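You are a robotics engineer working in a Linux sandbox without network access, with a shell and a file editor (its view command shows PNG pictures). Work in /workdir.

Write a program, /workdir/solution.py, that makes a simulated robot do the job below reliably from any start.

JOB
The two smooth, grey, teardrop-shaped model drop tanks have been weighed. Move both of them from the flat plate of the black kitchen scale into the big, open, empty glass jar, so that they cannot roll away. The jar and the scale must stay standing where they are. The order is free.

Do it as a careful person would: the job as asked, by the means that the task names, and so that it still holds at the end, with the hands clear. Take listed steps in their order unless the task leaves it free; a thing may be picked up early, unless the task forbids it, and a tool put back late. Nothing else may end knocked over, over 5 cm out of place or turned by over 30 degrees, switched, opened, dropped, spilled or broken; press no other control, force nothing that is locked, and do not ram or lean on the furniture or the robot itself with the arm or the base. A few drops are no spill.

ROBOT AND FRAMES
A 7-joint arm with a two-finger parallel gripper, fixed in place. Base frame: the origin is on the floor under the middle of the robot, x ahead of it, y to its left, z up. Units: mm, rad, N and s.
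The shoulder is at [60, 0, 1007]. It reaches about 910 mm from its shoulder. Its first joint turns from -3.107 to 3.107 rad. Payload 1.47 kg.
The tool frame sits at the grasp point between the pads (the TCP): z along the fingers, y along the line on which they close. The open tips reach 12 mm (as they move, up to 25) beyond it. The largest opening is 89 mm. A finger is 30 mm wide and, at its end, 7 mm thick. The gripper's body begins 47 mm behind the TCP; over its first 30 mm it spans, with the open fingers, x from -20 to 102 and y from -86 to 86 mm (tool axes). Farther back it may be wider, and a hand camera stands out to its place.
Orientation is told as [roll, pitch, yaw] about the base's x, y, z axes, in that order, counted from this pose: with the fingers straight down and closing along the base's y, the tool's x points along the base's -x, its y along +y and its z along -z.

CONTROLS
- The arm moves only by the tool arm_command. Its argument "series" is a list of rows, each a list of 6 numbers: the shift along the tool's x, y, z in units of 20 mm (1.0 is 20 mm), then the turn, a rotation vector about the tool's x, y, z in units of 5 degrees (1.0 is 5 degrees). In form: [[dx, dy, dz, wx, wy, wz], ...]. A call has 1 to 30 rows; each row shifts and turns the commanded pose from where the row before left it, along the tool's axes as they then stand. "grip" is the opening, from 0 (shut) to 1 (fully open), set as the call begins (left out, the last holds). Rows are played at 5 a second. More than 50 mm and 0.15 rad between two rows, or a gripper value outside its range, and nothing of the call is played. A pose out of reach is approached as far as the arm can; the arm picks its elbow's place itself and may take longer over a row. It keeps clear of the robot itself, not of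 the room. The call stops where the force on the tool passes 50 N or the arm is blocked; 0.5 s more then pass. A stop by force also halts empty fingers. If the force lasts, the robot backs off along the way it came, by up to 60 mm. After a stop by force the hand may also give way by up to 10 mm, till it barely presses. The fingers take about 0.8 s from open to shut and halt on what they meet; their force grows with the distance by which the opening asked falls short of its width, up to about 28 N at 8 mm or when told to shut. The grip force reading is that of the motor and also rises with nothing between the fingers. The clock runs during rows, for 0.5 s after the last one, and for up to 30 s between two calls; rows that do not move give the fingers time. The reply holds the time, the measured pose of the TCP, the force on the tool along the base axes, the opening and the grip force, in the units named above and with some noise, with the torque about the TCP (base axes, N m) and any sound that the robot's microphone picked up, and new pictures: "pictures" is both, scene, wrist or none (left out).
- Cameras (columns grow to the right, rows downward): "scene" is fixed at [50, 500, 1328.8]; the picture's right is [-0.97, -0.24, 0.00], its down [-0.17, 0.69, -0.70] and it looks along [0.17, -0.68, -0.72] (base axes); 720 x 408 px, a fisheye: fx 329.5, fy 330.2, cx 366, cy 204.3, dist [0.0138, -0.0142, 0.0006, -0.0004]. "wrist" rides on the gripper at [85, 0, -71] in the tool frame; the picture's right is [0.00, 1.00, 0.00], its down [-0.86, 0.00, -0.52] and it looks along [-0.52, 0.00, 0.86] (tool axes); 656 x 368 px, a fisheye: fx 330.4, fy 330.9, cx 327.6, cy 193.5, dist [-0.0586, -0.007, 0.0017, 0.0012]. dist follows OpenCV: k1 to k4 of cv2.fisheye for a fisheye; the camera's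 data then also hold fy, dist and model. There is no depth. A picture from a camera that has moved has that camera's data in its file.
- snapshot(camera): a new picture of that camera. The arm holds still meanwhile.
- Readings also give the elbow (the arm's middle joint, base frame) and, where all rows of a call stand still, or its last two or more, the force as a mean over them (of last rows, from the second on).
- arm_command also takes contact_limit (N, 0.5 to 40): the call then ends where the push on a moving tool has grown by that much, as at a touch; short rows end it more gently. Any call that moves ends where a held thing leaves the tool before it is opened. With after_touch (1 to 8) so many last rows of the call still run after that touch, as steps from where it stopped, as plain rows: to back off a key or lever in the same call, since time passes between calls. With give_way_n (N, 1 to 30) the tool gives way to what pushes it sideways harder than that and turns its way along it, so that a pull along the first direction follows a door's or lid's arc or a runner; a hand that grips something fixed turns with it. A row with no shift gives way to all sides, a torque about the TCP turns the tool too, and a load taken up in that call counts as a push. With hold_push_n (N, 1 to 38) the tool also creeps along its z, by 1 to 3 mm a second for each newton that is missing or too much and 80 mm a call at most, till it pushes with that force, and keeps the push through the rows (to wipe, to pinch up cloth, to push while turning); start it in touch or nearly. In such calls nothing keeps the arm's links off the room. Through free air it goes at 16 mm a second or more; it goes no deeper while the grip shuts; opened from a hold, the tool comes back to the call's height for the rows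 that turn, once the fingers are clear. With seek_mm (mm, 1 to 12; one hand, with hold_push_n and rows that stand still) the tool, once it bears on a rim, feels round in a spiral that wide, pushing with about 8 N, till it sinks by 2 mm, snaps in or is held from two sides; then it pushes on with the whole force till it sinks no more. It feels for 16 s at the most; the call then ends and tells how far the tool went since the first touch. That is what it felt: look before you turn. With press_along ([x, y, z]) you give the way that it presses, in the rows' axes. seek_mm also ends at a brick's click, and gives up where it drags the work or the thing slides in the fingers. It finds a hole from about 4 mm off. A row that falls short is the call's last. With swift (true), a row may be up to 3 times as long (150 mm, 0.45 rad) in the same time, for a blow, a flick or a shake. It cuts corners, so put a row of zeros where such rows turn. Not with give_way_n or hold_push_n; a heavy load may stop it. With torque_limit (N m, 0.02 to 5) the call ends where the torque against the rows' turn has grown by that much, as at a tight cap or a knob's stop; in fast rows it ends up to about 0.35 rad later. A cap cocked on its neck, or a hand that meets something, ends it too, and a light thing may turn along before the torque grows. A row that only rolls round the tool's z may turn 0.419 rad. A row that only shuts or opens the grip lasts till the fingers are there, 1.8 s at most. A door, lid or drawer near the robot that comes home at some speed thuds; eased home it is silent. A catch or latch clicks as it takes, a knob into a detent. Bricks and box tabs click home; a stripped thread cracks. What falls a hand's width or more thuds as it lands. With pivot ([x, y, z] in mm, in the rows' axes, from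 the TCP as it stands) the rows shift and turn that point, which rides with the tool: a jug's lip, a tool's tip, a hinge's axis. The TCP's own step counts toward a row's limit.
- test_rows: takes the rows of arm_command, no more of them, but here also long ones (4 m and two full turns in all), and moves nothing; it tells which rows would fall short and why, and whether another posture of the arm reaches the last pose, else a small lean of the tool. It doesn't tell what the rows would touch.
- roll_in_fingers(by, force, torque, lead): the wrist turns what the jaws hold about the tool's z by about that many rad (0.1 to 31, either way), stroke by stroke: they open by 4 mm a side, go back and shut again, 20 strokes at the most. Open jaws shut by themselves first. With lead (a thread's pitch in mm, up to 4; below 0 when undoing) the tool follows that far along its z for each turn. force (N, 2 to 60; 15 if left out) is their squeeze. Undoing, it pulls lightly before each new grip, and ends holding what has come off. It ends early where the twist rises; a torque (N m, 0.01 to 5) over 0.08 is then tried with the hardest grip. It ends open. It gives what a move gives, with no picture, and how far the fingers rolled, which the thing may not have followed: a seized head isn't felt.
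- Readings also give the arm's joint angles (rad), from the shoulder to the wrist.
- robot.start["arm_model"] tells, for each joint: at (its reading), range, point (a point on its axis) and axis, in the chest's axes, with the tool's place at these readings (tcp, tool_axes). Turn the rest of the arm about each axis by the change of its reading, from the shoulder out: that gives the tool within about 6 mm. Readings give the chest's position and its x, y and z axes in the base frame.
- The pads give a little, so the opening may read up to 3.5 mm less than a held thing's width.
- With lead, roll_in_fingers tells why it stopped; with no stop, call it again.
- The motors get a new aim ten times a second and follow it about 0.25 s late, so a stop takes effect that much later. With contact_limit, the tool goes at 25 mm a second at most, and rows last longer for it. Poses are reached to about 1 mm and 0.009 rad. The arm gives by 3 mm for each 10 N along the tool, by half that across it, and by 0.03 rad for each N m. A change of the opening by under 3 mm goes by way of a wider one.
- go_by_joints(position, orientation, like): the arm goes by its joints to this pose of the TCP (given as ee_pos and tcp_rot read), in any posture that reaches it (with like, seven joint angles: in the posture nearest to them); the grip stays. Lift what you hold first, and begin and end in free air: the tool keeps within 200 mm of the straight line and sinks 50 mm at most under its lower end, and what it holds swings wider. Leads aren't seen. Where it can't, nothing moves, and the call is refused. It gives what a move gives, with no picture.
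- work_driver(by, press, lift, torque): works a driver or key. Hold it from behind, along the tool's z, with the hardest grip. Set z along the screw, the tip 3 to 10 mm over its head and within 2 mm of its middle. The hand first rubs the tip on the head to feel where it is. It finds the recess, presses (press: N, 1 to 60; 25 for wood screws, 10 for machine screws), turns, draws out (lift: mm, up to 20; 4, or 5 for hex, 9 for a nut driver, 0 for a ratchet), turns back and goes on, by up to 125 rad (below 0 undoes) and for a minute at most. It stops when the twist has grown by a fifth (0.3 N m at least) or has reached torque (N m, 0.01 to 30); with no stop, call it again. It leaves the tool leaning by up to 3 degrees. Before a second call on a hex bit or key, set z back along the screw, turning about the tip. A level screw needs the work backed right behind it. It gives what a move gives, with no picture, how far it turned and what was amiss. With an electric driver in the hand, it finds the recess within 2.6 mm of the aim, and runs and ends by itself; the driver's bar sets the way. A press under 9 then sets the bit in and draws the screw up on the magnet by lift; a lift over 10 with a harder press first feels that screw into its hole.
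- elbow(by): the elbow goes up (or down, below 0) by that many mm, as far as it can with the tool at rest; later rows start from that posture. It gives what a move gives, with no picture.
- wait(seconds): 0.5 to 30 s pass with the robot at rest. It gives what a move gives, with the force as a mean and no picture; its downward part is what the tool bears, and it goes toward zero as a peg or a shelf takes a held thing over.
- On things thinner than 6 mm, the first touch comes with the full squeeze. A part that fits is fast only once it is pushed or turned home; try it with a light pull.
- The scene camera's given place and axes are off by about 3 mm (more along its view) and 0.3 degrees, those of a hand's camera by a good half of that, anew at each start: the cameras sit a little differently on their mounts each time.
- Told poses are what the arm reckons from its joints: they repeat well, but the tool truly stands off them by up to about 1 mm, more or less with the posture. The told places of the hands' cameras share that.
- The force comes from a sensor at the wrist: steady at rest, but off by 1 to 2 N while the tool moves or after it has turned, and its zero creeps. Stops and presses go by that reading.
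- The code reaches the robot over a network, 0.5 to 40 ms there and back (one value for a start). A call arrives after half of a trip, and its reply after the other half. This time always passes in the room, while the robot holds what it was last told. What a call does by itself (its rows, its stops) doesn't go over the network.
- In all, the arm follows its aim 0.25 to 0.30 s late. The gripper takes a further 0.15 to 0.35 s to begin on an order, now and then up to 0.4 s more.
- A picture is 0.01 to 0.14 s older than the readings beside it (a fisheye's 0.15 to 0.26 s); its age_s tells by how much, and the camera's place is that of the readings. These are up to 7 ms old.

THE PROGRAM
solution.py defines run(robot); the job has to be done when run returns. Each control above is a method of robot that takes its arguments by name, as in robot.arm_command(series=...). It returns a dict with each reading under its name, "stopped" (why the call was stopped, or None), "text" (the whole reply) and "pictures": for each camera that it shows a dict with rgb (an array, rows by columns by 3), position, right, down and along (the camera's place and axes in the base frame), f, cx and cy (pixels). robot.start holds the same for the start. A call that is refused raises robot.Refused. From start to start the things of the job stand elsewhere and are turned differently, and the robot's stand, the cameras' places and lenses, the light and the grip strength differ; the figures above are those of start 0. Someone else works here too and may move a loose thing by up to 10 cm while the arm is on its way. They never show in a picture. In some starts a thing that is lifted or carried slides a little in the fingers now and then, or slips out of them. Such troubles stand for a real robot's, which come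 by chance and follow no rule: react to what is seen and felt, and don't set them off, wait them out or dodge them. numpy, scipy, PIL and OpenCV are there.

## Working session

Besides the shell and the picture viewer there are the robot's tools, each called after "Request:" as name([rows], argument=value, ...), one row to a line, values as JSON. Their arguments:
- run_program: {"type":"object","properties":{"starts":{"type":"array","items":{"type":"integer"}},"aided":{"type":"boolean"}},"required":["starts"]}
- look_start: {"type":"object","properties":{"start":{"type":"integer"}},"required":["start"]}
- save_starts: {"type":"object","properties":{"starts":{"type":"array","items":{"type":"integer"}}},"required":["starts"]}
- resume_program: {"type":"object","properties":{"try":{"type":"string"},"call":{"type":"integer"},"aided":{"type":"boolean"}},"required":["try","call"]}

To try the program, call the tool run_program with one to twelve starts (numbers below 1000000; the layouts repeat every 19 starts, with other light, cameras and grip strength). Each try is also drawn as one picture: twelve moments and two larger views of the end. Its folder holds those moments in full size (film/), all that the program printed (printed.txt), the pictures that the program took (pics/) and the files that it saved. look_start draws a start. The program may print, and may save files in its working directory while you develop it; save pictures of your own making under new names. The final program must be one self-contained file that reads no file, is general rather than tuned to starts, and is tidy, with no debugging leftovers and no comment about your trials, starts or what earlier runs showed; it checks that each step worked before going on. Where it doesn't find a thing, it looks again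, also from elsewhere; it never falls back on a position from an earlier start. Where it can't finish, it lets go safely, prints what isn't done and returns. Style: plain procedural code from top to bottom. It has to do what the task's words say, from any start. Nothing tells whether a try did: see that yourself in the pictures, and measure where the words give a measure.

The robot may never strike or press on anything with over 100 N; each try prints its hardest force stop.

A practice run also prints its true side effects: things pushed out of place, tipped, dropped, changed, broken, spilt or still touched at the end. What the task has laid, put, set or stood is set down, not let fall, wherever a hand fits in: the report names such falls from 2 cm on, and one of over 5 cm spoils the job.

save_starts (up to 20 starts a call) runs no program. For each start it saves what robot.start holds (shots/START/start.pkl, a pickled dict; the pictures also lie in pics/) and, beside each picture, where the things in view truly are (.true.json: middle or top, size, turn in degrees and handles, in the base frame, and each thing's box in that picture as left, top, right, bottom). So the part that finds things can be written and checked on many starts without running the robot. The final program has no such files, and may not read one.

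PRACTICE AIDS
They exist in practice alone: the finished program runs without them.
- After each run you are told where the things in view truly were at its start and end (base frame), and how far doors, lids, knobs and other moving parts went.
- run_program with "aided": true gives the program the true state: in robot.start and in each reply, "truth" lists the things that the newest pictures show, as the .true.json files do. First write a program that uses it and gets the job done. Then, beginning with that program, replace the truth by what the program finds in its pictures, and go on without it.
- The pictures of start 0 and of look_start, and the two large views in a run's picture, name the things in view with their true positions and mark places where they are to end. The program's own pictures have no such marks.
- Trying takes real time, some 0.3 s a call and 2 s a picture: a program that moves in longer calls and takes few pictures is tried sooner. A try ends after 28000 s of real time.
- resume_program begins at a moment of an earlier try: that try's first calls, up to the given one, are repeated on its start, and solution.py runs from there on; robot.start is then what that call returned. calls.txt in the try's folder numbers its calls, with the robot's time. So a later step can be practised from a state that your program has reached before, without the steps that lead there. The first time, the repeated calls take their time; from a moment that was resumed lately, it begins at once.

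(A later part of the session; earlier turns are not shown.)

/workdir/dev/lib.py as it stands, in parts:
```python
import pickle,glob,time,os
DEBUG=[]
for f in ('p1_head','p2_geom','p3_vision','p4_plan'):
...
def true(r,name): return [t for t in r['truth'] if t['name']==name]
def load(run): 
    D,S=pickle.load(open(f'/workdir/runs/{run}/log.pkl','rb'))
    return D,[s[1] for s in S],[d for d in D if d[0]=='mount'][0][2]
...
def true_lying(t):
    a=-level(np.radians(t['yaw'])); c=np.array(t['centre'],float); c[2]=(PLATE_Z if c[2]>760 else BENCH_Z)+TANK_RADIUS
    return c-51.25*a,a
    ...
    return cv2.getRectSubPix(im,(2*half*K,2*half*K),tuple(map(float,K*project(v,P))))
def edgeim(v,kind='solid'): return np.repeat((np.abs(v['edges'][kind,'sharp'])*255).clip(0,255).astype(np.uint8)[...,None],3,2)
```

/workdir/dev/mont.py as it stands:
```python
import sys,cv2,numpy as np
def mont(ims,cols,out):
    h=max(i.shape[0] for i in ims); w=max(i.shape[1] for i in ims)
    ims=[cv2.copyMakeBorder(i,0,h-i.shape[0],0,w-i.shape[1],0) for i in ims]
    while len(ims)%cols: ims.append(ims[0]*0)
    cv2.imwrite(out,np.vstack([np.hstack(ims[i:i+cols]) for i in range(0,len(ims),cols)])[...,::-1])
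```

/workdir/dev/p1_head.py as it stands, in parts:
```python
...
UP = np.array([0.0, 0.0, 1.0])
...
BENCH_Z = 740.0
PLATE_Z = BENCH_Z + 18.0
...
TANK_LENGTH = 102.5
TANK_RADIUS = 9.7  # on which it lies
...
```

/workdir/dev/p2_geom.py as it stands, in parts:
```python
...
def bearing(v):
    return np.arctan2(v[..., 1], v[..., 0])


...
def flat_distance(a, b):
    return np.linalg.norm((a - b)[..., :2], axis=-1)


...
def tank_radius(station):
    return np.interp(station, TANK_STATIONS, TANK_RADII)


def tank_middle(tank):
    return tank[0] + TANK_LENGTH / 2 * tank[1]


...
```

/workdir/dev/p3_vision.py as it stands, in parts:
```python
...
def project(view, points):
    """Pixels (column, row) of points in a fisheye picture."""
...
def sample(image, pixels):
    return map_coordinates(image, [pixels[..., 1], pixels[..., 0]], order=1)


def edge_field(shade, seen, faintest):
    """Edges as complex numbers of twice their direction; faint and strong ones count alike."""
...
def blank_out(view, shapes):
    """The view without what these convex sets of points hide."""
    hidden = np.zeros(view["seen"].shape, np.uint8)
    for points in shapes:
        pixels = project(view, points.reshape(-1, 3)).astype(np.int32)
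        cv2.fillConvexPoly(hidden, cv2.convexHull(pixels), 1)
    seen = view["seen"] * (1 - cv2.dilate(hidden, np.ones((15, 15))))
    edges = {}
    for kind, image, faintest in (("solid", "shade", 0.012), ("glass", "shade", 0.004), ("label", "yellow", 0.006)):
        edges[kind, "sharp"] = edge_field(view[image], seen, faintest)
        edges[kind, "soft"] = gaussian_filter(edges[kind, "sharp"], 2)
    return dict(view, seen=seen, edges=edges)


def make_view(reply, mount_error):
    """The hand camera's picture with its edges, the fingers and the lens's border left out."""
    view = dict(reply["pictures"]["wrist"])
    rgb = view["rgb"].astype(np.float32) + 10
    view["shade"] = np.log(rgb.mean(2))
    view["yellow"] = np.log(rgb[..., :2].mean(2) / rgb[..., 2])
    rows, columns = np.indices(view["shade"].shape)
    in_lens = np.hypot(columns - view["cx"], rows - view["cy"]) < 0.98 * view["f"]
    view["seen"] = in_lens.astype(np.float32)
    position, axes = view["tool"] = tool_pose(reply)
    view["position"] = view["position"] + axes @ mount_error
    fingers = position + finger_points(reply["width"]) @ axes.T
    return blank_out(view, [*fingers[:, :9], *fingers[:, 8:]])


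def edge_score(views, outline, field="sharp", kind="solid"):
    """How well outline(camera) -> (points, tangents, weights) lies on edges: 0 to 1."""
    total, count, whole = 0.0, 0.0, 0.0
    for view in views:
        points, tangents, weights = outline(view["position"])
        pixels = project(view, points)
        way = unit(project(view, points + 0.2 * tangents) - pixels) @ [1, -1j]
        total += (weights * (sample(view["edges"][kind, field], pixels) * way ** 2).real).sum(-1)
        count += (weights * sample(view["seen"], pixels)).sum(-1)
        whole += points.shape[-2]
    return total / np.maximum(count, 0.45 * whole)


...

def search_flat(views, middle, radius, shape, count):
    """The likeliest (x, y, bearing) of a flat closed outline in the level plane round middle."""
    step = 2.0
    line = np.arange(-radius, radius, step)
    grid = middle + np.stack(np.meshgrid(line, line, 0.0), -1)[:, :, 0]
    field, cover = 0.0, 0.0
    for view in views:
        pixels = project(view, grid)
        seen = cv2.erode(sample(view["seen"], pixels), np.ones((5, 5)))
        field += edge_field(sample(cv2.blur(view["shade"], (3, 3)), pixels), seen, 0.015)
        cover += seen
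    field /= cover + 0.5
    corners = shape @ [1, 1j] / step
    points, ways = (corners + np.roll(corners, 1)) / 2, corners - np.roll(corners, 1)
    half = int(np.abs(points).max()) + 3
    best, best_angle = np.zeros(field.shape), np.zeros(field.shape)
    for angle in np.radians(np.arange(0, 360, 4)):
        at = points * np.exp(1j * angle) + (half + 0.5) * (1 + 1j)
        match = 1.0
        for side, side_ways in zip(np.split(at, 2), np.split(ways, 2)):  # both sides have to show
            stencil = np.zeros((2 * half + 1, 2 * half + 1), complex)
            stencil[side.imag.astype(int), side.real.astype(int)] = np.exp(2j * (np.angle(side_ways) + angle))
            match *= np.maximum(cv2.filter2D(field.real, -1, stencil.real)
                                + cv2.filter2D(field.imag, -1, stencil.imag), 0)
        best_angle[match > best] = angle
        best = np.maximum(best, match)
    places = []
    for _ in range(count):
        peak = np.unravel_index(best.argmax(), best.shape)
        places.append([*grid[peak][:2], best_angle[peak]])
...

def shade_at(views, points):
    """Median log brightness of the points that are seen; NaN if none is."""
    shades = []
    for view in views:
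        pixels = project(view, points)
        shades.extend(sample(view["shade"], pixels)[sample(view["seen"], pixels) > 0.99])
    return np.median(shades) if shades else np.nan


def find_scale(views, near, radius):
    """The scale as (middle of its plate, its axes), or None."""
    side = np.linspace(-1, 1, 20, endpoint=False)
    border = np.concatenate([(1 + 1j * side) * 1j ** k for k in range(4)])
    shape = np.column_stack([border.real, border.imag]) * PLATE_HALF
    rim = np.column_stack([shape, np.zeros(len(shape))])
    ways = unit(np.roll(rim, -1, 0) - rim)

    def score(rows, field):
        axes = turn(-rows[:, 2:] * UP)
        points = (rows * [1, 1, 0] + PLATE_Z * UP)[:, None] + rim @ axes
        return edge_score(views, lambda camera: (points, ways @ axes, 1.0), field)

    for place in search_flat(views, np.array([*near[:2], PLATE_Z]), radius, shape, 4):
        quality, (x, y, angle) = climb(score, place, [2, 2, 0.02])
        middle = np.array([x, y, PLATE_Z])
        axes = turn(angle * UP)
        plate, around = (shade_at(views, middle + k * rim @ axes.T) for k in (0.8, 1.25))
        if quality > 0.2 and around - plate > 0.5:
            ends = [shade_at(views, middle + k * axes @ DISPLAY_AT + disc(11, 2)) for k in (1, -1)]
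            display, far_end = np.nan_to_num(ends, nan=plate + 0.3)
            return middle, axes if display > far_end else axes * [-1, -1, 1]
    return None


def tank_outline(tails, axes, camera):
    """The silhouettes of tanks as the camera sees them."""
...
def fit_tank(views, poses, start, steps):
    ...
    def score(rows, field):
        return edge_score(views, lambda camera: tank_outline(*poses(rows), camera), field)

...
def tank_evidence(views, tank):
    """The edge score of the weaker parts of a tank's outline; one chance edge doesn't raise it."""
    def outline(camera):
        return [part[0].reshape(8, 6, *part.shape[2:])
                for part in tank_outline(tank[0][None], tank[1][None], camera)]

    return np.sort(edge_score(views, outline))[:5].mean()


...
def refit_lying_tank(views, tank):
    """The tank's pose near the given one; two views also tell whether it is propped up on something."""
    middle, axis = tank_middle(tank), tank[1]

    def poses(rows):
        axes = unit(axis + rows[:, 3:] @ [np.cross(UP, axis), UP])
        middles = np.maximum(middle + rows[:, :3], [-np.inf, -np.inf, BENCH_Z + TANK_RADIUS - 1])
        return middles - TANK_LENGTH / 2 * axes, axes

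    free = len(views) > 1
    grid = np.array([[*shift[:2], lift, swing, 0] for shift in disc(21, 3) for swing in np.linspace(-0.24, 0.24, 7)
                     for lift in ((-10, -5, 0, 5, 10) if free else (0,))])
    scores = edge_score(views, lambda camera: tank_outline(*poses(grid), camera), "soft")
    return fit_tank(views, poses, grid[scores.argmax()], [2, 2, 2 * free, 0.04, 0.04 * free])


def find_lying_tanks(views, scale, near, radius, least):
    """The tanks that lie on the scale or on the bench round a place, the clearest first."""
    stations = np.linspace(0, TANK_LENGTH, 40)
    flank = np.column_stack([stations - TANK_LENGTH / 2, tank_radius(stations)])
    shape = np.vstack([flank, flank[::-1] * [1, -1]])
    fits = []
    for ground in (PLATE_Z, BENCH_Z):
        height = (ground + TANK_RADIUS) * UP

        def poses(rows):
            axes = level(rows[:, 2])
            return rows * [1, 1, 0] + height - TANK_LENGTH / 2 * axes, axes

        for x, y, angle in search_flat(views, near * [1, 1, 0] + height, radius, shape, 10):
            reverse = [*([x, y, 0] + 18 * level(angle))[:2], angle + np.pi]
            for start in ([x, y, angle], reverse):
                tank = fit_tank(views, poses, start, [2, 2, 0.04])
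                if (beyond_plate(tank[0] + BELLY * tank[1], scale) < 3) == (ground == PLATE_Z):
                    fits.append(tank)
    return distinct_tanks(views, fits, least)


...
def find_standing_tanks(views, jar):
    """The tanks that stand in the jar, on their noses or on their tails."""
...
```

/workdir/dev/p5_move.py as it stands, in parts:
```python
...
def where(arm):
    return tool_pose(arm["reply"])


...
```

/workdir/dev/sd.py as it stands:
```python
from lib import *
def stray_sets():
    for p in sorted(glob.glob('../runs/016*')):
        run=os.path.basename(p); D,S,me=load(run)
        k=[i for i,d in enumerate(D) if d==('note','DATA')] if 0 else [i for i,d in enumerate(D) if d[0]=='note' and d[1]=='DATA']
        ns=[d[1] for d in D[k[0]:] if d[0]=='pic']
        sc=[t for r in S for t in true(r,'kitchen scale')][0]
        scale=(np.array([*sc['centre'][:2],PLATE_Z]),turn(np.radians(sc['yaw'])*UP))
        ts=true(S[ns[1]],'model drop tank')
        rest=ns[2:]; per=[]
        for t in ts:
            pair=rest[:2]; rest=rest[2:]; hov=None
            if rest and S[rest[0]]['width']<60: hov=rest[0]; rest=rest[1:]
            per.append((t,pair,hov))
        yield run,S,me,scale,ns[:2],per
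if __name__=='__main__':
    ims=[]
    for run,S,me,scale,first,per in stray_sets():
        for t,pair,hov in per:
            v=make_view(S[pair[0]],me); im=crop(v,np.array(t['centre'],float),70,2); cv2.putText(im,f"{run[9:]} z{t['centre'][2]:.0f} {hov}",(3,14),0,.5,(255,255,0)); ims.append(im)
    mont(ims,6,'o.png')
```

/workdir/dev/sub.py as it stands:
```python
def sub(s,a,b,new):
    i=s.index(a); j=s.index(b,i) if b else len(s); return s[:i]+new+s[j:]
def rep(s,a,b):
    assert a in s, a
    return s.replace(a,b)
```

View /workdir/dev/o.png

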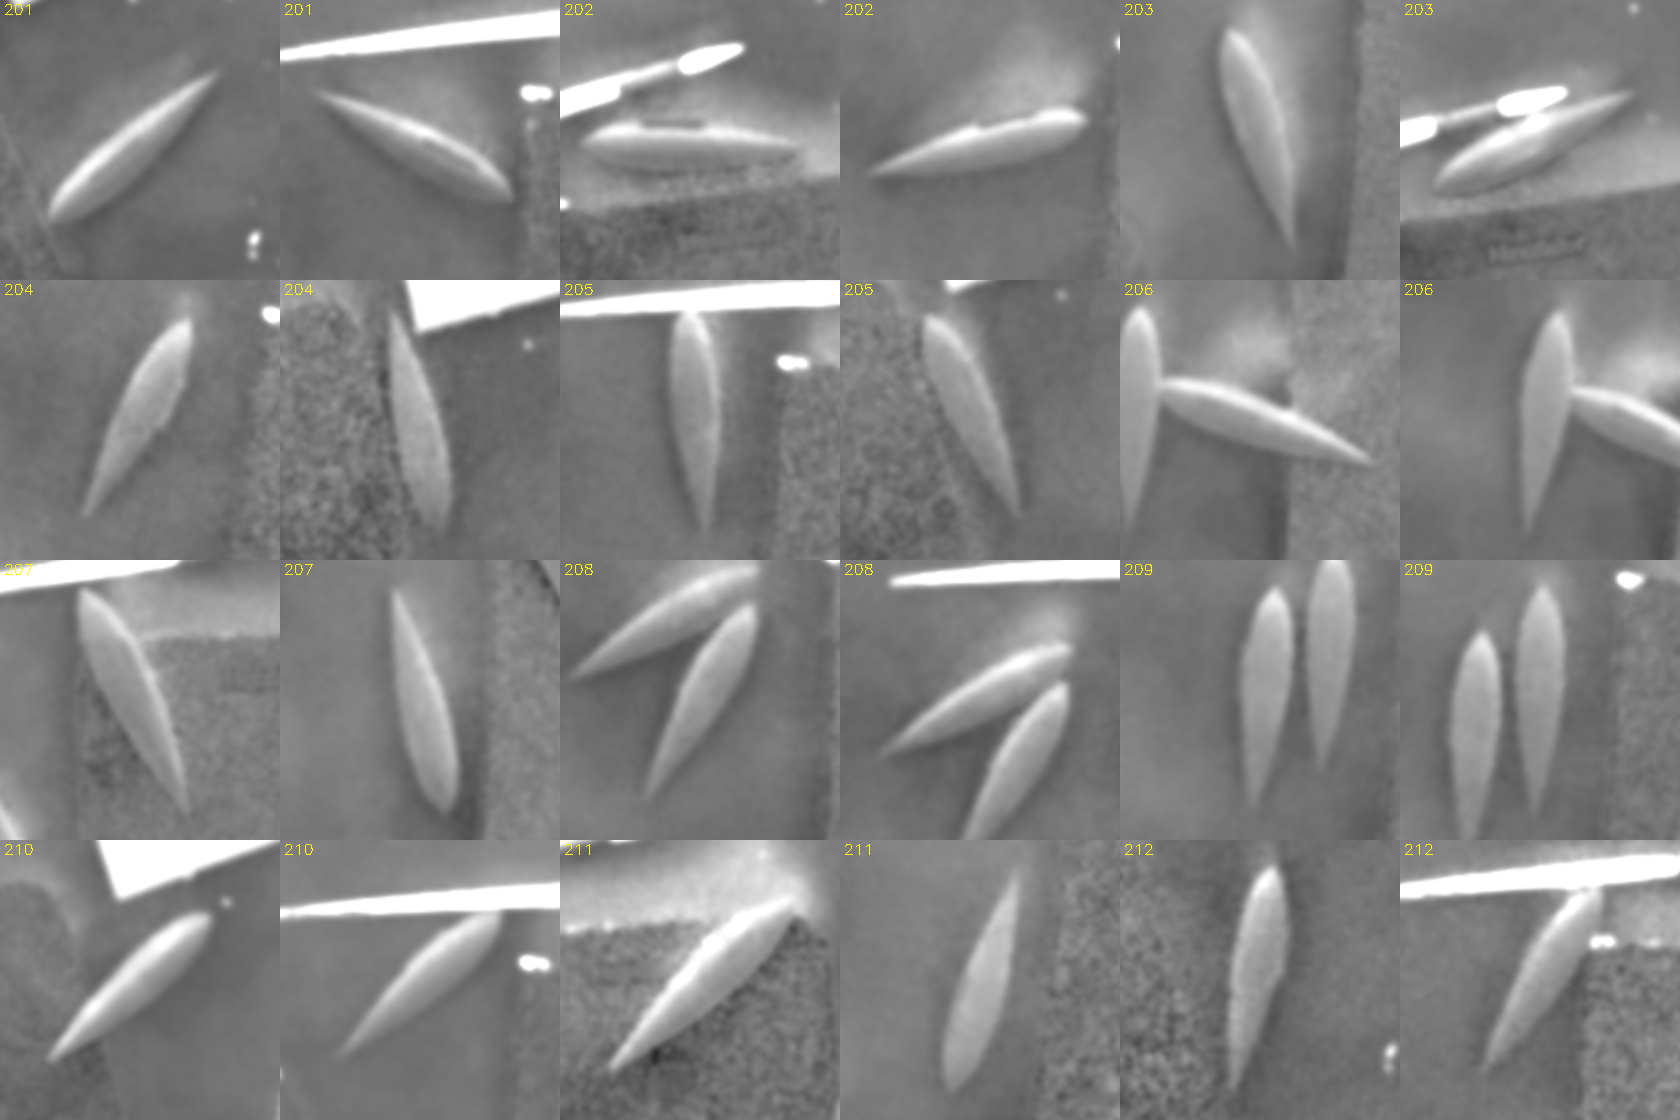

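```bash
cd /workdir/dev; cp p3_vision.py p3_before_yellow.txt; python3 - <<'E'
from sub import *
s=open('p3_vision.py').read()
s=sub(s,'    edges = {}\n','def make_view','''    sharp = {"solid": edge_field(view["shade"], seen, 0.012),
             "glass": edge_field(view["shade"], seen, 0.004),
             "label": edge_field(view["yellow"], seen, 0.006)}
    sharp["tank"] = (1 - W) * sharp["solid"] + W * edge_field(view["yellow"], seen, FY)  # warmer than its shadow
    soft = {kind: gaussian_filter(edges, 2) for kind, edges in sharp.items()}
    return dict(view, seen=seen, sharp=sharp, soft=soft)


''')
s=rep(s,'view["edges"][kind, field]','view[field][kind]')
s=rep(s,'''        field += edge_field(sample(cv2.blur(view["shade"], (3, 3)), pixels), seen, 0.015)
''','''        for image, faintest in (("shade", 0.015), ("yellow", FS)):
            field += edge_field(sample(cv2.blur(view[image], (3, 3)), pixels), seen, faintest)
''')
s=rep(s,'tank_outline(*poses(rows), camera), field)','tank_outline(*poses(rows), camera), field, "tank")')
s=rep(s,'np.sort(edge_score(views, outline))','np.sort(edge_score(views, outline, kind="tank"))')
s=rep(s,'tank_outline(*poses(grid), camera), "soft")','tank_outline(*poses(grid), camera), "soft", "tank")')
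open('p3_vision.py','w').write(s)
s=open('lib.py').read()
s=rep(s,"v['edges'][kind,'sharp']","v['sharp'][kind]")
s=rep(s,"DEBUG=[]","DEBUG=[]; W,FY,FS=map(float,os.environ.get('P','0.5,0.003,0.005').split(','))")
open('lib.py','w').write(s)
E
cat > t19.py <<'E'
from sd import *
T=[];F=[];E=[]
for run,S,me,scale,first,per in stray_sets():
    views=[make_view(S[n],me) for n in first]
    tanks=find_lying_tanks(views,scale,scale[0],220,0.05)
    ev=[tank_evidence(views,t) for t in tanks]; used=set()
    for t,_,_ in per:
        c=np.array(t['centre'],float); a=true_lying(t)[1]
        m=[i for i,k in enumerate(tanks) if flat_distance(tank_middle(k),c)<22]
        if m: used.add(m[0]); T.append(ev[m[0]]); E.append(flat_distance(tank_middle(tanks[m[0]]),c)*(1 if tanks[m[0]][1]@a>0 else -1))
        else: T.append(0); E.append(99)
    F.append(max([0]+[e for i,e in enumerate(ev) if i not in used]))
print(W,FY,FS); print(' T',(100*np.array(T)).astype(int)); print(' E',np.round(E).astype(int)); print(' F',(100*np.array(F)).astype(int))
E
(P=0,1,1 python3 t19.py; P=0.5,0.003,0.005 python3 t19.py ) > a.txt & (P=0.5,0.002,0.003 python3 t19.py; P=0.7,0.002,0.003 python3 t19.py) > b.txt; wait; cat a.txt b.txt
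```

```text
0.0 1.0 1.0
 T [ 0  0 30 28  0 37 21 46  0 34  0  0 45  0 31 43 28  0  0 32 53 30 19 34]
 E [ 99  99   4   2  99   3   5   1  99   2  99  99   2  99   3   1   3  99  99   1   2   6 -12   1]
 F [12 10 11  0 11 14 14 10 12 14 20 16]
0.5 0.003 0.005
 T [14 31 33 35  0 37 30 45  0 41  0 29 39 31 32 40 35 34 23 36 36 23 27 28]
 E [-21   2   4   2  99   2   2   1  99   1  99   4   2   3   0   1   2   0   6   1   2   3   4   1]
 F [ 9 16 13  9 11 10  9 10 11  9 15 16]
0.5 0.002 0.003
 T [ 9 33 34 36  0 37 32 45  0 43  0 30 39 32 34 42 37 36 24 38 37 26 28 29]
 E [10  2  4  2 99  2  2  1 99  1 99  4  2  3  0  1  2  0  6  1  2  3  4  1]
 F [10 13 13 11 12 10 10 10 13 10 15 16]
0.7 0.002 0.003
 T [40 37 36 39  0 40 38 44  0 46  0 35 36 35 44 41 42 42 25 40 32 33 31 29]
 E [ 3  2  4  3 99  2  2  1 99  1 99  4  3  3  1  1  2  1  6  2  5  3  4  1]
 F [10 14 14 11 12 11 10  9 13 10 14 15]
```

```bash
cd /workdir/dev; cat > t20.py <<'E'
from sd import *
ims=[]
for run,S,me,scale,first,per in stray_sets():
    if run[-3:] not in('201','203','205','206'): continue
    views=[make_view(S[n],me) for n in first]
    DEBUG.clear()
    tanks=find_lying_tanks(views,scale,scale[0],220,0.1)
    print(run,[t['centre'] for t,_,_ in per]); print([(round(d[1],2),np.round(d[2],2)) for d in DEBUG[:8]])
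    for t,_,_ in per:
        k=refit_lying_tank(views,true_lying(t)); print('  refit',tank_middle(k),k[1],tank_evidence(views,k))
    for v in views:
        im=(255*(v['rgb']/255.)**0.7).astype(np.uint8)
        for t in tanks:
            for p in project(v,tank_outline(t[0][None],t[1][None],v['position'])[0][0]): cv2.circle(im,tuple(p.round().astype(int)),1,(0,255,0),-1)
        ims.append(im)
mont(ims,2,'o.png')
E
P=0.6,0.002,0.003 python3 t20.py
```

```text
016_start201 [[721.0, 218.0, 751.0], [582.0, 460.0, 751.0]]
[(np.float64(0.36), array([579.6, 460.2, 749.7])), (np.float64(0.06), np.float64(-0.54)), (np.float64(0.16), array([701.6, 227.2, 749.7])), (np.float64(0.08), np.float64(-0.65)), (np.float64(0.15), array([698.7, 354.5, 767.7])), (np.float64(0.04), np.float64(-1.63)), (np.float64(0.14), array([613.6, 481.6, 749.7])), (np.float64(0.41), np.float64(-0.51))]
  refit [719.3 218.2 748.7] [-0.9  0.5  0.1] 0.3892026443610003
  refit [579.5 460.8 748.7] [ 0.3 -1.   0.1] 0.378122724621897
016_start203 [[469.0, 406.0, 750.0], [645.0, 395.0, 751.0]]
[(np.float64(0.4), array([646.6, 395.3, 749.7])), (np.float64(0.05), np.float64(-0.5)), (np.float64(0.14), array([620.5, 426.2, 749.7])), (np.float64(0.08), np.float64(-1.05)), (np.float64(0.11), array([652.7, 367.3, 749.7])), (np.float64(0.05), np.float64(-0.86)), (np.float64(0.1), array([575.9, 473.6, 749.7])), (np.float64(0.49), np.float64(-0.53))]
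  refit [470.5 406.8 748.7] [ 0.4  0.9 -0. ] 0.3422029982083522
  refit [647.  395.5 748.7] [-0.9  0.5  0. ] 0.37640994007532447
016_start205 [[553.0, 481.0, 751.0], [676.0, 287.0, 751.0]]
[(np.float64(0.45), array([674.8, 287.6, 749.7])), (np.float64(0.05), np.float64(-0.54)), (np.float64(0.13), array([657.7, 459.8, 749.7])), (np.float64(0.51), np.float64(-0.65)), (np.float64(0.13), array([654.5, 461.9, 749.7])), (np.float64(0.08), np.float64(-0.7)), (np.float64(0.11), array([565.8, 463. , 749.7])), (np.float64(0.04), np.float64(-0.54))]
  refit [551.  480.7 748.7] [ 0.6  0.8 -0. ] 0.34277430067672143
  refit [674.3 287.3 750.2] [0.6 0.8 0. ] 0.4502282412447019
016_start206 [[472.0, 371.0, 762.0], [433.0, 410.0, 748.0]]
[(np.float64(0.33), array([432.4, 406.3, 749.7])), (np.float64(0.07), np.float64(-0.54)), (np.float64(0.12), array([608.8, 432. , 749.7])), (np.float64(0.51), np.float64(-0.52)), (np.float64(0.11), array([618.7, 426.1, 749.7])), (np.float64(0.07), np.float64(-0.65)), (np.float64(0.1), array([627.2, 356. , 767.7])), (np.float64(0.1), array([674.7, 300.7, 749.7]))]
  refit [472.4 368.1 763.4] [-0.4  0.8 -0.4] 0.41059898283902563
  refit [431.8 406.5 748.7] [0.7 0.7 0. ] 0.3336539439387475
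```

View /workdir/dev/o.png

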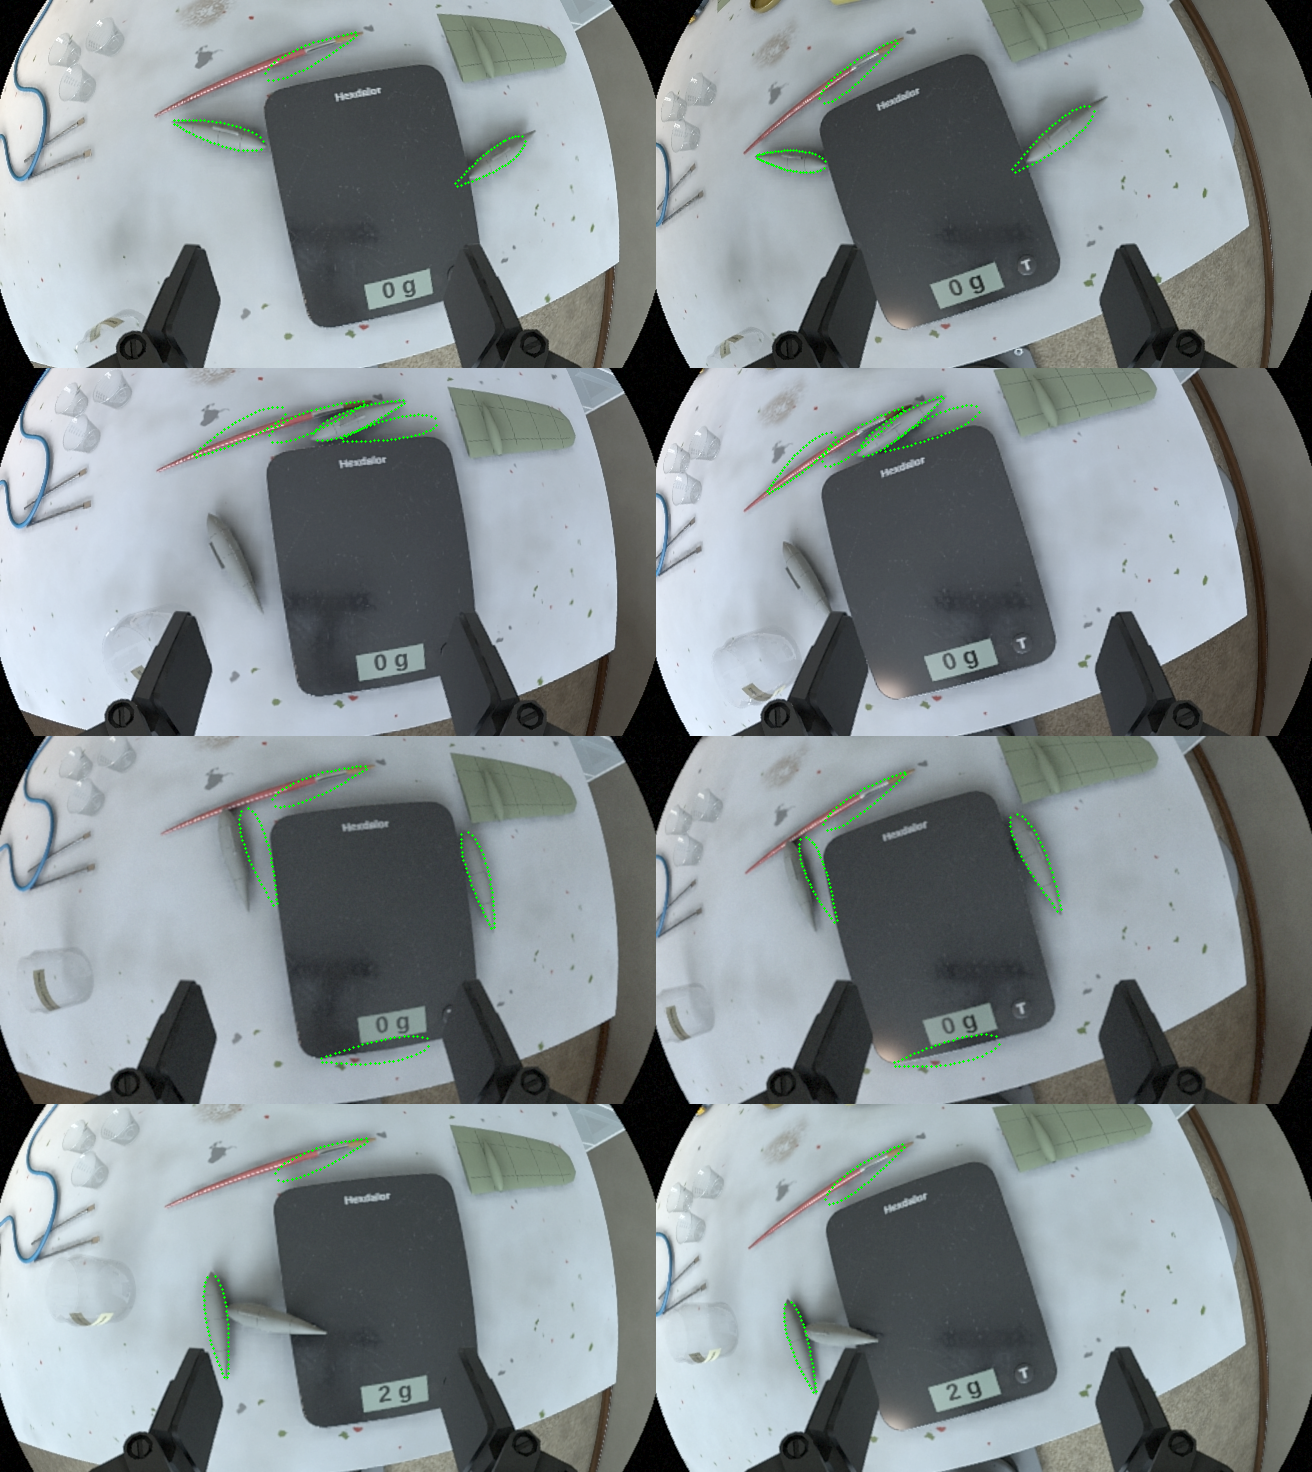

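```bash
cd /workdir/dev; cat > t21.py <<'E'
from sd import *
import inspect
src=open('p3_vision.py').read(); src=src[src.index('def search_flat'):src.index('def shade_at')]
stations = np.linspace(0, TANK_LENGTH, 40)
flank = np.column_stack([stations - TANK_LENGTH / 2, tank_radius(stations)])
shape = np.vstack([flank, flank[::-1] * [1, -1]])
sets=[(run,[make_view(S[n],me) for n in first],scale,per) for run,S,me,scale,first,per in stray_sets()]
for name,parts,sm,fs in (('2',2,0,.003),('4',4,0,.003),('4s',4,0.7,.003),('8s',8,0.7,.003),('4s1',4,1.0,.003),('4s',4,0.7,.005)):
    FS=fs
    s=src.replace('np.split(at, 2), np.split(ways, 2)',f'np.split(at, {parts}), np.split(ways, {parts})')
    if sm: s=s.replace('field /= cover + 0.5',f'field = gaussian_filter(field / (cover + 0.5), {sm})')
    exec(s); R=[]; t0=time.time()
    for run,views,scale,per in sets:
        P={g:np.array(search_flat(views,scale[0]*[1,1,0]+(g+TANK_RADIUS)*UP,220,shape,30)) for g in (PLATE_Z,BENCH_Z)}
        for t,_,_ in per:
            r=99
            for g in P:
                if abs(t['centre'][2]-10-g)>14: continue
                m=np.where((np.linalg.norm(P[g][:,:2]-t['centre'][:2],axis=1)<10)&(np.cos(P[g][:,2]-bearing(true_lying(t)[1]))>0.96))[0]
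                if len(m): r=min(r,m[0])
            R.append(r)
    print(name,fs,np.array(R),'%.1f'%((time.time()-t0)/12))
E
P=0.6,0.002,0.003 python3 t21.py
```

```text
2 0.003 [99  5 14 99 99  0  2  0 10  0 18 99  0  3  0  1  0  1  6  0  0  0  1  0] 1.5
4 0.003 [99  4 10 99 99  0  1  0  7  0 10 99  0  3  0  1  0  1  6  0  0  0  0  1] 2.9
4s 0.003 [99  7 12 99 99  1  1  0  6  0 16 99  0  4  0  3  0  3  7  1  0  1  0  1] 2.8
8s 0.003 [99 99  4 15 15  2  1  0  7  0  8 99  0  5  0  4  0  4  5  2  0  2  0  1] 5.4
4s1 0.003 [99 99 11 99 99  4  1  0  7  0 22 99  0 99  0  4  0  4  7  2  0  2  0  1] 2.8
4s 0.005 [99  6 11 99 99  2  1  0 10  0 18 99  0  6  0  4  1  4  7  2  0  2  0  1] 2.9
```

```bash
cd /workdir/dev; cat > t22.py <<'E'
from sd import *
def search_flat(views, middle, radius, shape, contrast, count):
    step = 2.0
    line = np.arange(-radius, radius, step)
    grid = middle + np.stack(np.meshgrid(line, line, 0.0), -1)[:, :, 0]
    field, cover = 0.0, 0.0
    for view in views:
        pixels = project(view, grid)
        seen = cv2.erode(sample(view["seen"], pixels), np.ones((5, 5)))
        image = contrast[0] * view["shade"] + contrast[1] * view["yellow"]
        along_y, along_x = np.gradient(sample(gaussian_filter(image, SG), pixels))
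        slope = along_x + 1j * along_y
        field += seen * slope / (cv2.dilate(np.abs(slope), np.ones((DL, DL))) + 1)
        cover += seen
    field /= cover + 0.5
    corners = shape @ [1, 1j] / step
    points, inward = (corners + np.roll(corners, 1)) / 2, 1j * (corners - np.roll(corners, 1))
    half = int(np.abs(points).max()) + 3
    best, best_angle = np.zeros(field.shape), np.zeros(field.shape)
    for angle in np.radians(np.arange(0, 360, 4)):
        at = points * np.exp(1j * angle) + (half + 0.5) * (1 + 1j)
        match = 1.0
        for side, ways in zip(np.split(at, NP), np.split(inward, NP)):  # both sides have to show
            stencil = np.zeros((2 * half + 1, 2 * half + 1), complex)
            stencil[side.imag.astype(int), side.real.astype(int)] = np.exp(1j * (np.angle(ways) + angle))
            match *= np.maximum(cv2.filter2D(field.real, -1, stencil.real)
                                + cv2.filter2D(field.imag, -1, stencil.imag), 0)
        best_angle[match > best] = angle
        best = np.maximum(best, match)
    places = []
    for _ in range(count):
        peak = np.unravel_index(best.argmax(), best.shape)
        places.append([*grid[peak][:2], best_angle[peak]])
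        best[flat_distance(grid, grid[peak]) < 18] = 0
    return places
stations = np.linspace(0, TANK_LENGTH, 40)
flank = np.column_stack([stations - TANK_LENGTH / 2, tank_radius(stations)])
shape = np.vstack([flank * [1, -1], flank[::-1]])
sets=[(run,[make_view(S[n],me) for n in first],scale,per) for run,S,me,scale,first,per in stray_sets()]
for SG,DL,NP,K in ((1.2,3,2,200),(1.2,1,2,200),(1.2,3,2,400),(1.2,3,2,100),(1.2,3,4,200)):
    R=[]; t0=time.time()
    for run,views,scale,per in sets:
        P={g:np.array(search_flat(views,scale[0]*[1,1,0]+(g+TANK_RADIUS)*UP,220,shape,(30*(g==PLATE_Z),K),30)) for g in (PLATE_Z,BENCH_Z)}
        for t,_,_ in per:
            r=99
            for g in P:
                if abs(t['centre'][2]-10-g)>14: continue
                m=np.where((np.linalg.norm(P[g][:,:2]-t['centre'][:2],axis=1)<10)&(np.cos(P[g][:,2]-bearing(true_lying(t)[1]))>0.96))[0]
                if len(m): r=min(r,m[0])
            R.append(r)
    print(SG,DL,NP,K,np.array(R),'%.1f'%((time.time()-t0)/12))
E
P=0.6,0.002,0.003 python3 t22.py
```

```text
1.2 3 2 200 [ 0  1  2  0  0 99  1  0  1  0  0  1  0  0  0 99  0  1  0  2  0  0  0  6] 1.3
1.2 1 2 200 [ 0  2  5  3  4 99  4  2  4  1  2  7  0  0  2 99  2  4  0  8  0  3  0  8] 1.3
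1.2 3 2 400 [ 0  1  1  0  0 99  1  0  1  0  0  1  0  0  0 99  0  1  0  2  0  0  0  6] 1.3
1.2 3 2 100 [ 0  1  4  0  1 99  1  0  1  0  0  1  0  0  0 99  0  1  0  4  0  1  0  7] 1.4
1.2 3 4 200 [ 0  1  2  0  0 99  1  0  1  0  0  1  0  0  0 99  0  1  0  3  0  0  0  6] 2.7
```

```bash
cd /workdir/dev; python3 - <<'E'
from sub import *
s=open('p3_vision.py').read()
s=sub(s,'def search_flat','    half = int(np.abs(points)','''def search_flat(views, middle, radius, shape, contrast, count):
    """The likeliest (x, y, bearing) of a flat shape in the level plane round middle.

    The shape's corners run anticlockwise. Contrast weighs its being (brighter, yellower) than the ground.
    """
    step = 2.0
    line = np.arange(-radius, radius, step)
    grid = middle + np.stack(np.meshgrid(line, line, 0.0), -1)[:, :, 0]
    field, cover = 0.0, 0.0
    for view in views:
        pixels = project(view, grid)
        seen = cv2.erode(sample(view["seen"], pixels), np.ones((5, 5)))
        image = gaussian_filter(contrast[0] * view["shade"] + contrast[1] * view["yellow"], 1.2)
        along_y, along_x = np.gradient(sample(image, pixels))
        slope = along_x + 1j * along_y
        field += seen * slope / (cv2.dilate(np.abs(slope), np.ones((3, 3))) + 1)
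        cover += seen
    field /= cover + 0.5
    corners = shape @ [1, 1j] / step
    points, inward = (corners + np.roll(corners, 1)) / 2, 1j * (corners - np.roll(corners, 1))
''')
s=rep(s,'for side, side_ways in zip(np.split(at, 2), np.split(ways, 2)):','for side, ways in zip(np.split(at, 2), np.split(inward, 2)):')
s=rep(s,'np.exp(2j * (np.angle(side_ways) + angle))','np.exp(1j * (np.angle(ways) + angle))')
s=rep(s,'radius, shape, 4):','radius, shape, (-30, 0), 4):')
s=rep(s,'    for ground in (PLATE_Z, BENCH_Z):','    for ground, contrast in ((PLATE_Z, (30, 300)), (BENCH_Z, (0, 300))):')
s=rep(s,'radius, shape, 10):','radius, shape, contrast, 8):')
s=rep(s,'np.vstack([flank, flank[::-1] * [1, -1]])','np.vstack([flank * [1, -1], flank[::-1]])')
open('p3_vision.py','w').write(s)
E
cat > t23.py <<'E'
from lib import *
import sys
# standing tanks: evidence of true and false
T1=[];T2=[];F=[];E=[]
for p in sorted(glob.glob('../runs/009*')+glob.glob('../runs/010*')+glob.glob('../runs/012*')):
    run=os.path.basename(p); D,S,me=load(run)
    for d in D:
        if d[0]=='pic': n=d[1]
        if d[0]=='jar': jar=np.array([*d[3],BENCH_Z])
        if d[0]=='inside' and S[n]['width']>23:
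            views=[make_view(S[i],me) for i in (n-1,n)]
            DEBUG.clear(); find_standing_tanks(views,jar)
            ev=[(x[1],x[2]) for x in DEBUG if x[0]=='tank']+[(0,np.zeros(3))]*2
            ts=[np.array(t['centre'],float) for t in true(S[n],'model drop tank') if flat_distance(np.array(t['centre']),jar)<30]
            T1.append(ev[0][0])
            if len(ts)==1: F.append(ev[1][0]); E.append(flat_distance(ev[0][1],ts[0]))
            else: T2.append(ev[1][0])
f=lambda x:np.sort((100*np.array(x)).astype(int))
print(W,FY); print(' T1',f(T1)[:12]); print(' T2',f(T2)); print(' F',f(F)[::-1]); print(' E',np.sort(E)[::-1][:12])
E
(P=0.6,0.002,0 python3 t19.py; P=0,1,1 python3 t23.py; P=0.4,0.002,0 python3 t23.py ) > a.txt & (P=0.5,0.002,0 python3 t19.py; P=0.6,0.002,0.003 python3 t23.py) > b.txt; wait; cat a.txt b.txt
```

```text
0.6 0.002 0.0
 T [36 36 35 38 32 15 35 45 33 44  0 33 38 34 39 41 39 39 25 39 33 30 30 29]
 E [  2   3   4   3   1 -22   2   1   2   1  99   4   2   3   0   1   2   0   6   1   2   3   4   1]
 F [10 14  9 11 12 10  9 10 12  7 12 10]
0.0 1.0
 T1 [17 18 20 20 22 23 23 23 23 24 24 26]
 T2 [12 14 15 17 17 17 17 18 19 19 20 21 22 23 23 23 24 24 25 25 25 27 27 28 29 34 42]
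 F [24 20 20 18 16 16 15 14 14 14 14 12 11 11 11 10 10  9  9  9  8  8  7  7]
 E [4.9 3.8 3.  2.9 2.9 2.7 2.7 2.6 2.5 2.5 2.4 2.3]
0.4 0.002
 T1 [12 16 16 16 17 18 19 19 20 20 21 21]
 T2 [10 10 13 14 14 14 15 15 16 16 17 17 18 18 18 18 18 19 19 19 20 20 21 22 25 25 35]
 F [14 12 12 12 11 10 10 10 10  9  9  9  8  8  8  7  7  7  7  7  7  6  3  3]
 E [4.5 3.  2.9 2.9 2.8 2.7 2.6 2.5 2.5 2.1 1.9 1.9]
0.5 0.002 0.0
 T [33 34 34 36 31 23 32 45 32 43  0 30 40 32 34 42 37 36 24 38 37 26 28 29]
 E [ 2  3  4  2  2  6  2  1  2  1 99  4  2  3  0  1  2  0  6  1  2  3  4  1]
 F [ 9 14  9 10 12 10  8  9 11  9 11 16]
0.6 0.002
 T1 [10 11 13 15 16 16 16 17 17 17 17 17]
 T2 [ 9 10 11 11 11 12 13 14 14 14 14 14 15 15 15 15 16 16 17 18 18 18 19 21 22 23 32]
 F [16 16 12 11 11 11 10 10  9  9  9  9  9  9  8  7  7  7  7  7  6  6  6  3]
 E [23.2  5.4  5.3  2.9  2.9  2.8  2.8  2.8  2.7  2.2  2.1  1.9]
```

```bash
cd /workdir/dev; cat > t24.py <<'E'
from lib import *
import sys
def warmth(views,tank):
    ratios = []
    for view in views:
        pixels = project(view, tank[0] + np.arange(20, 95, 3)[:, None] * tank[1])
        columns, rows = pixels[sample(view["seen"], pixels) > 0.99].astype(int).T
        low, high = np.percentile(view["shade"][view["seen"] > 0], [80, 96])
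        bench = np.median(view["yellow"][(view["shade"] >= low) & (view["shade"] <= high)])
        ratios.extend(gaussian_filter(view["yellow"],1.5)[rows, columns]-bench)
    return np.percentile(ratios,[15,50])
_d=distinct_tanks
def distinct_tanks(views,c,least): return _d(views,c,0.0)
T1=[];T2=[];F=[]
for p in sorted(glob.glob('../runs/009*')+glob.glob('../runs/010*')+glob.glob('../runs/012*')+glob.glob('../runs/013*')):
    run=os.path.basename(p); D,S,me=load(run)
    for d in D:
        if d[0]=='pic': n=d[1]
        if d[0]=='jar': jar=np.array([*d[3],BENCH_Z])
        if d[0]=='inside' and S[n]['width']>23:
            views=[make_view(S[i],me) for i in (n-1,n)]
            K=find_standing_tanks(views,jar)
            ev=[(100*np.array([tank_evidence(views,k),*warmth(views,k)])).astype(int).tolist() for k in K]+[[0,0,0]]*2
            ts=[np.array(t['centre'],float) for t in true(S[n],'model drop tank') if flat_distance(np.array(t['centre']),jar)<30]
            T1.append(ev[0])
            (F if len(ts)==1 else T2).append(ev[1])
print(W,FY)
for name,x in (('T1',T1),('T2',T2),('F',F)): print(name); print(np.array(sorted(x)).T)
E
P=0.4,0.002,0 python3 t24.py > a.txt & P=0.5,0.002,0 python3 t24.py > b.txt; wait; cat a.txt b.txt
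```

```text
0.4 0.002
T1
[[ 0 16 16 16 17 18 19 19 19 20 20 20 21 21 21 21 22 22 22 22 22 23 23 24 24 24 24 25 25 26 26 26 26 26 26 27 27 27 27 28 28 28 28 29 29 30 30 30 31 32 32 32 33 33 33 34 34 36 37 37 37 37 39]
 [ 0 -3 -3  2  1 -1 -3  0  3 -2 -2  0 -3  0  0  1 -1  0  0  1  2  0  2 -1  0  1  2  0  2 -3  0  0  2  2  3  0  1  1  2  0  1  2  2  0  0  0  1  2 -1 -1  0  5 -3 -3  0 -3  0  0 -2  0  4  5  0]
 [ 0 -3 -2  3  2  0 -1  0  3  0  0  0 -2  0  0  4 -1  0  3  1  2  0  3  0  2  5  3  2  2 -2  0  0  3  4  6  0  2  2  3  0  2  3  4  1  1  2  3  2  0  0  0  7 -2 -1  4 -3  1  2  0  2  6  8  2]]
T2
[[ 0  0  0  0  0  0 15 15 16 16 16 17 17 18 18 18 18 18 18 19 19 19 20 20 20 20 21 22 22 25 25 26 35]
 [ 0  0  0  0  0  0  0  0 -2  0  2  1  1 -2 -2 -1  1  1  3 -3 -2  2  0  0  1  2 -1 -4  3  4  6  0  5]
 [ 0  0  0  0  0  0  1  2 -1  0  3  3  3 -1  0  0  4  8  3 -1  0  2  0  2  1  2  0 -2  6  6  9  1  6]]
F
[[0 0 0 0 0 0 0 0 0 0 0 0 0 0 0 0 0 0 0 0 0 0 0 0 0 0 0 0 0 0]
 [0 0 0 0 0 0 0 0 0 0 0 0 0 0 0 0 0 0 0 0 0 0 0 0 0 0 0 0 0 0]
 [0 0 0 0 0 0 0 0 0 0 0 0 0 0 0 0 0 0 0 0 0 0 0 0 0 0 0 0 0 0]]
0.5 0.002
T1
[[ 0  0 15 16 17 17 18 18 18 19 19 19 19 19 20 20 20 20 21 21 21 21 22 22 22 22 23 23 23 24 24 24 25 25 25 25 25 25 26 26 26 26 26 27 28 28 28 29 29 29 30 31 31 31 32 32 32 33 33 34 34 34 36]
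 [ 0  0  2 -3 -3  1 -3 -1  0 -3 -2  0  0  0 -2  0  2  3 -1  0  1  2 -1  1  1  2  0  0  2  0  1  2 -3  0  1  2  2  3  0  0  1  2  2  0 -1  0  0 -1  2  2  0 -3  0  5 -3 -3 -2  0  0 -1  0  6  4]
 [ 0  0  3 -2 -2  2 -1 -1  0 -2  0  0  0  0 -1  0  2  3  0  3  4  3  0  1  5  3  0  2  3  2  2  2 -2  0  2  3  4  6  0  0  2  3  4  1  0  2  2  0  2  3  0 -3  4  7 -2 -1  0  1  2  2  2  8  6]]
T2
[[ 0  0  0  0  0  0  0  0 15 15 15 15 16 16 17 17 17 17 17 18 18 18 18 19 20 20 21 22 23 24 24 24 33]
 [ 0  0  0  0  0  0  0  0 -2  0  0  2 -3 -1 -2 -2  1  1  1  0  2  2  3  0  0  2  3 -4  5  0  1  4  5]
 [ 0  0  0  0  0  0  0  0  0  0  2  3 -3  0 -1  0  3  4  8  2  2  3  3  0  0  3  6 -2  9  1  1  6  6]]
F
[[ 0  0  0  0  0  0  0  0  0  0  0  0  0  0  0  0  0  0  0  0  0  0  0  0  0  0  0  0 15 17]
 [ 0  0  0  0  0  0  0  0  0  0  0  0  0  0  0  0  0  0  0  0  0  0  0  0  0  0  0  0  0 -1]
 [ 0  0  0  0  0  0  0  0  0  0  0  0  0  0  0  0  0  0  0  0  0  0  0  0  0  0  0  0  1  0]]
```

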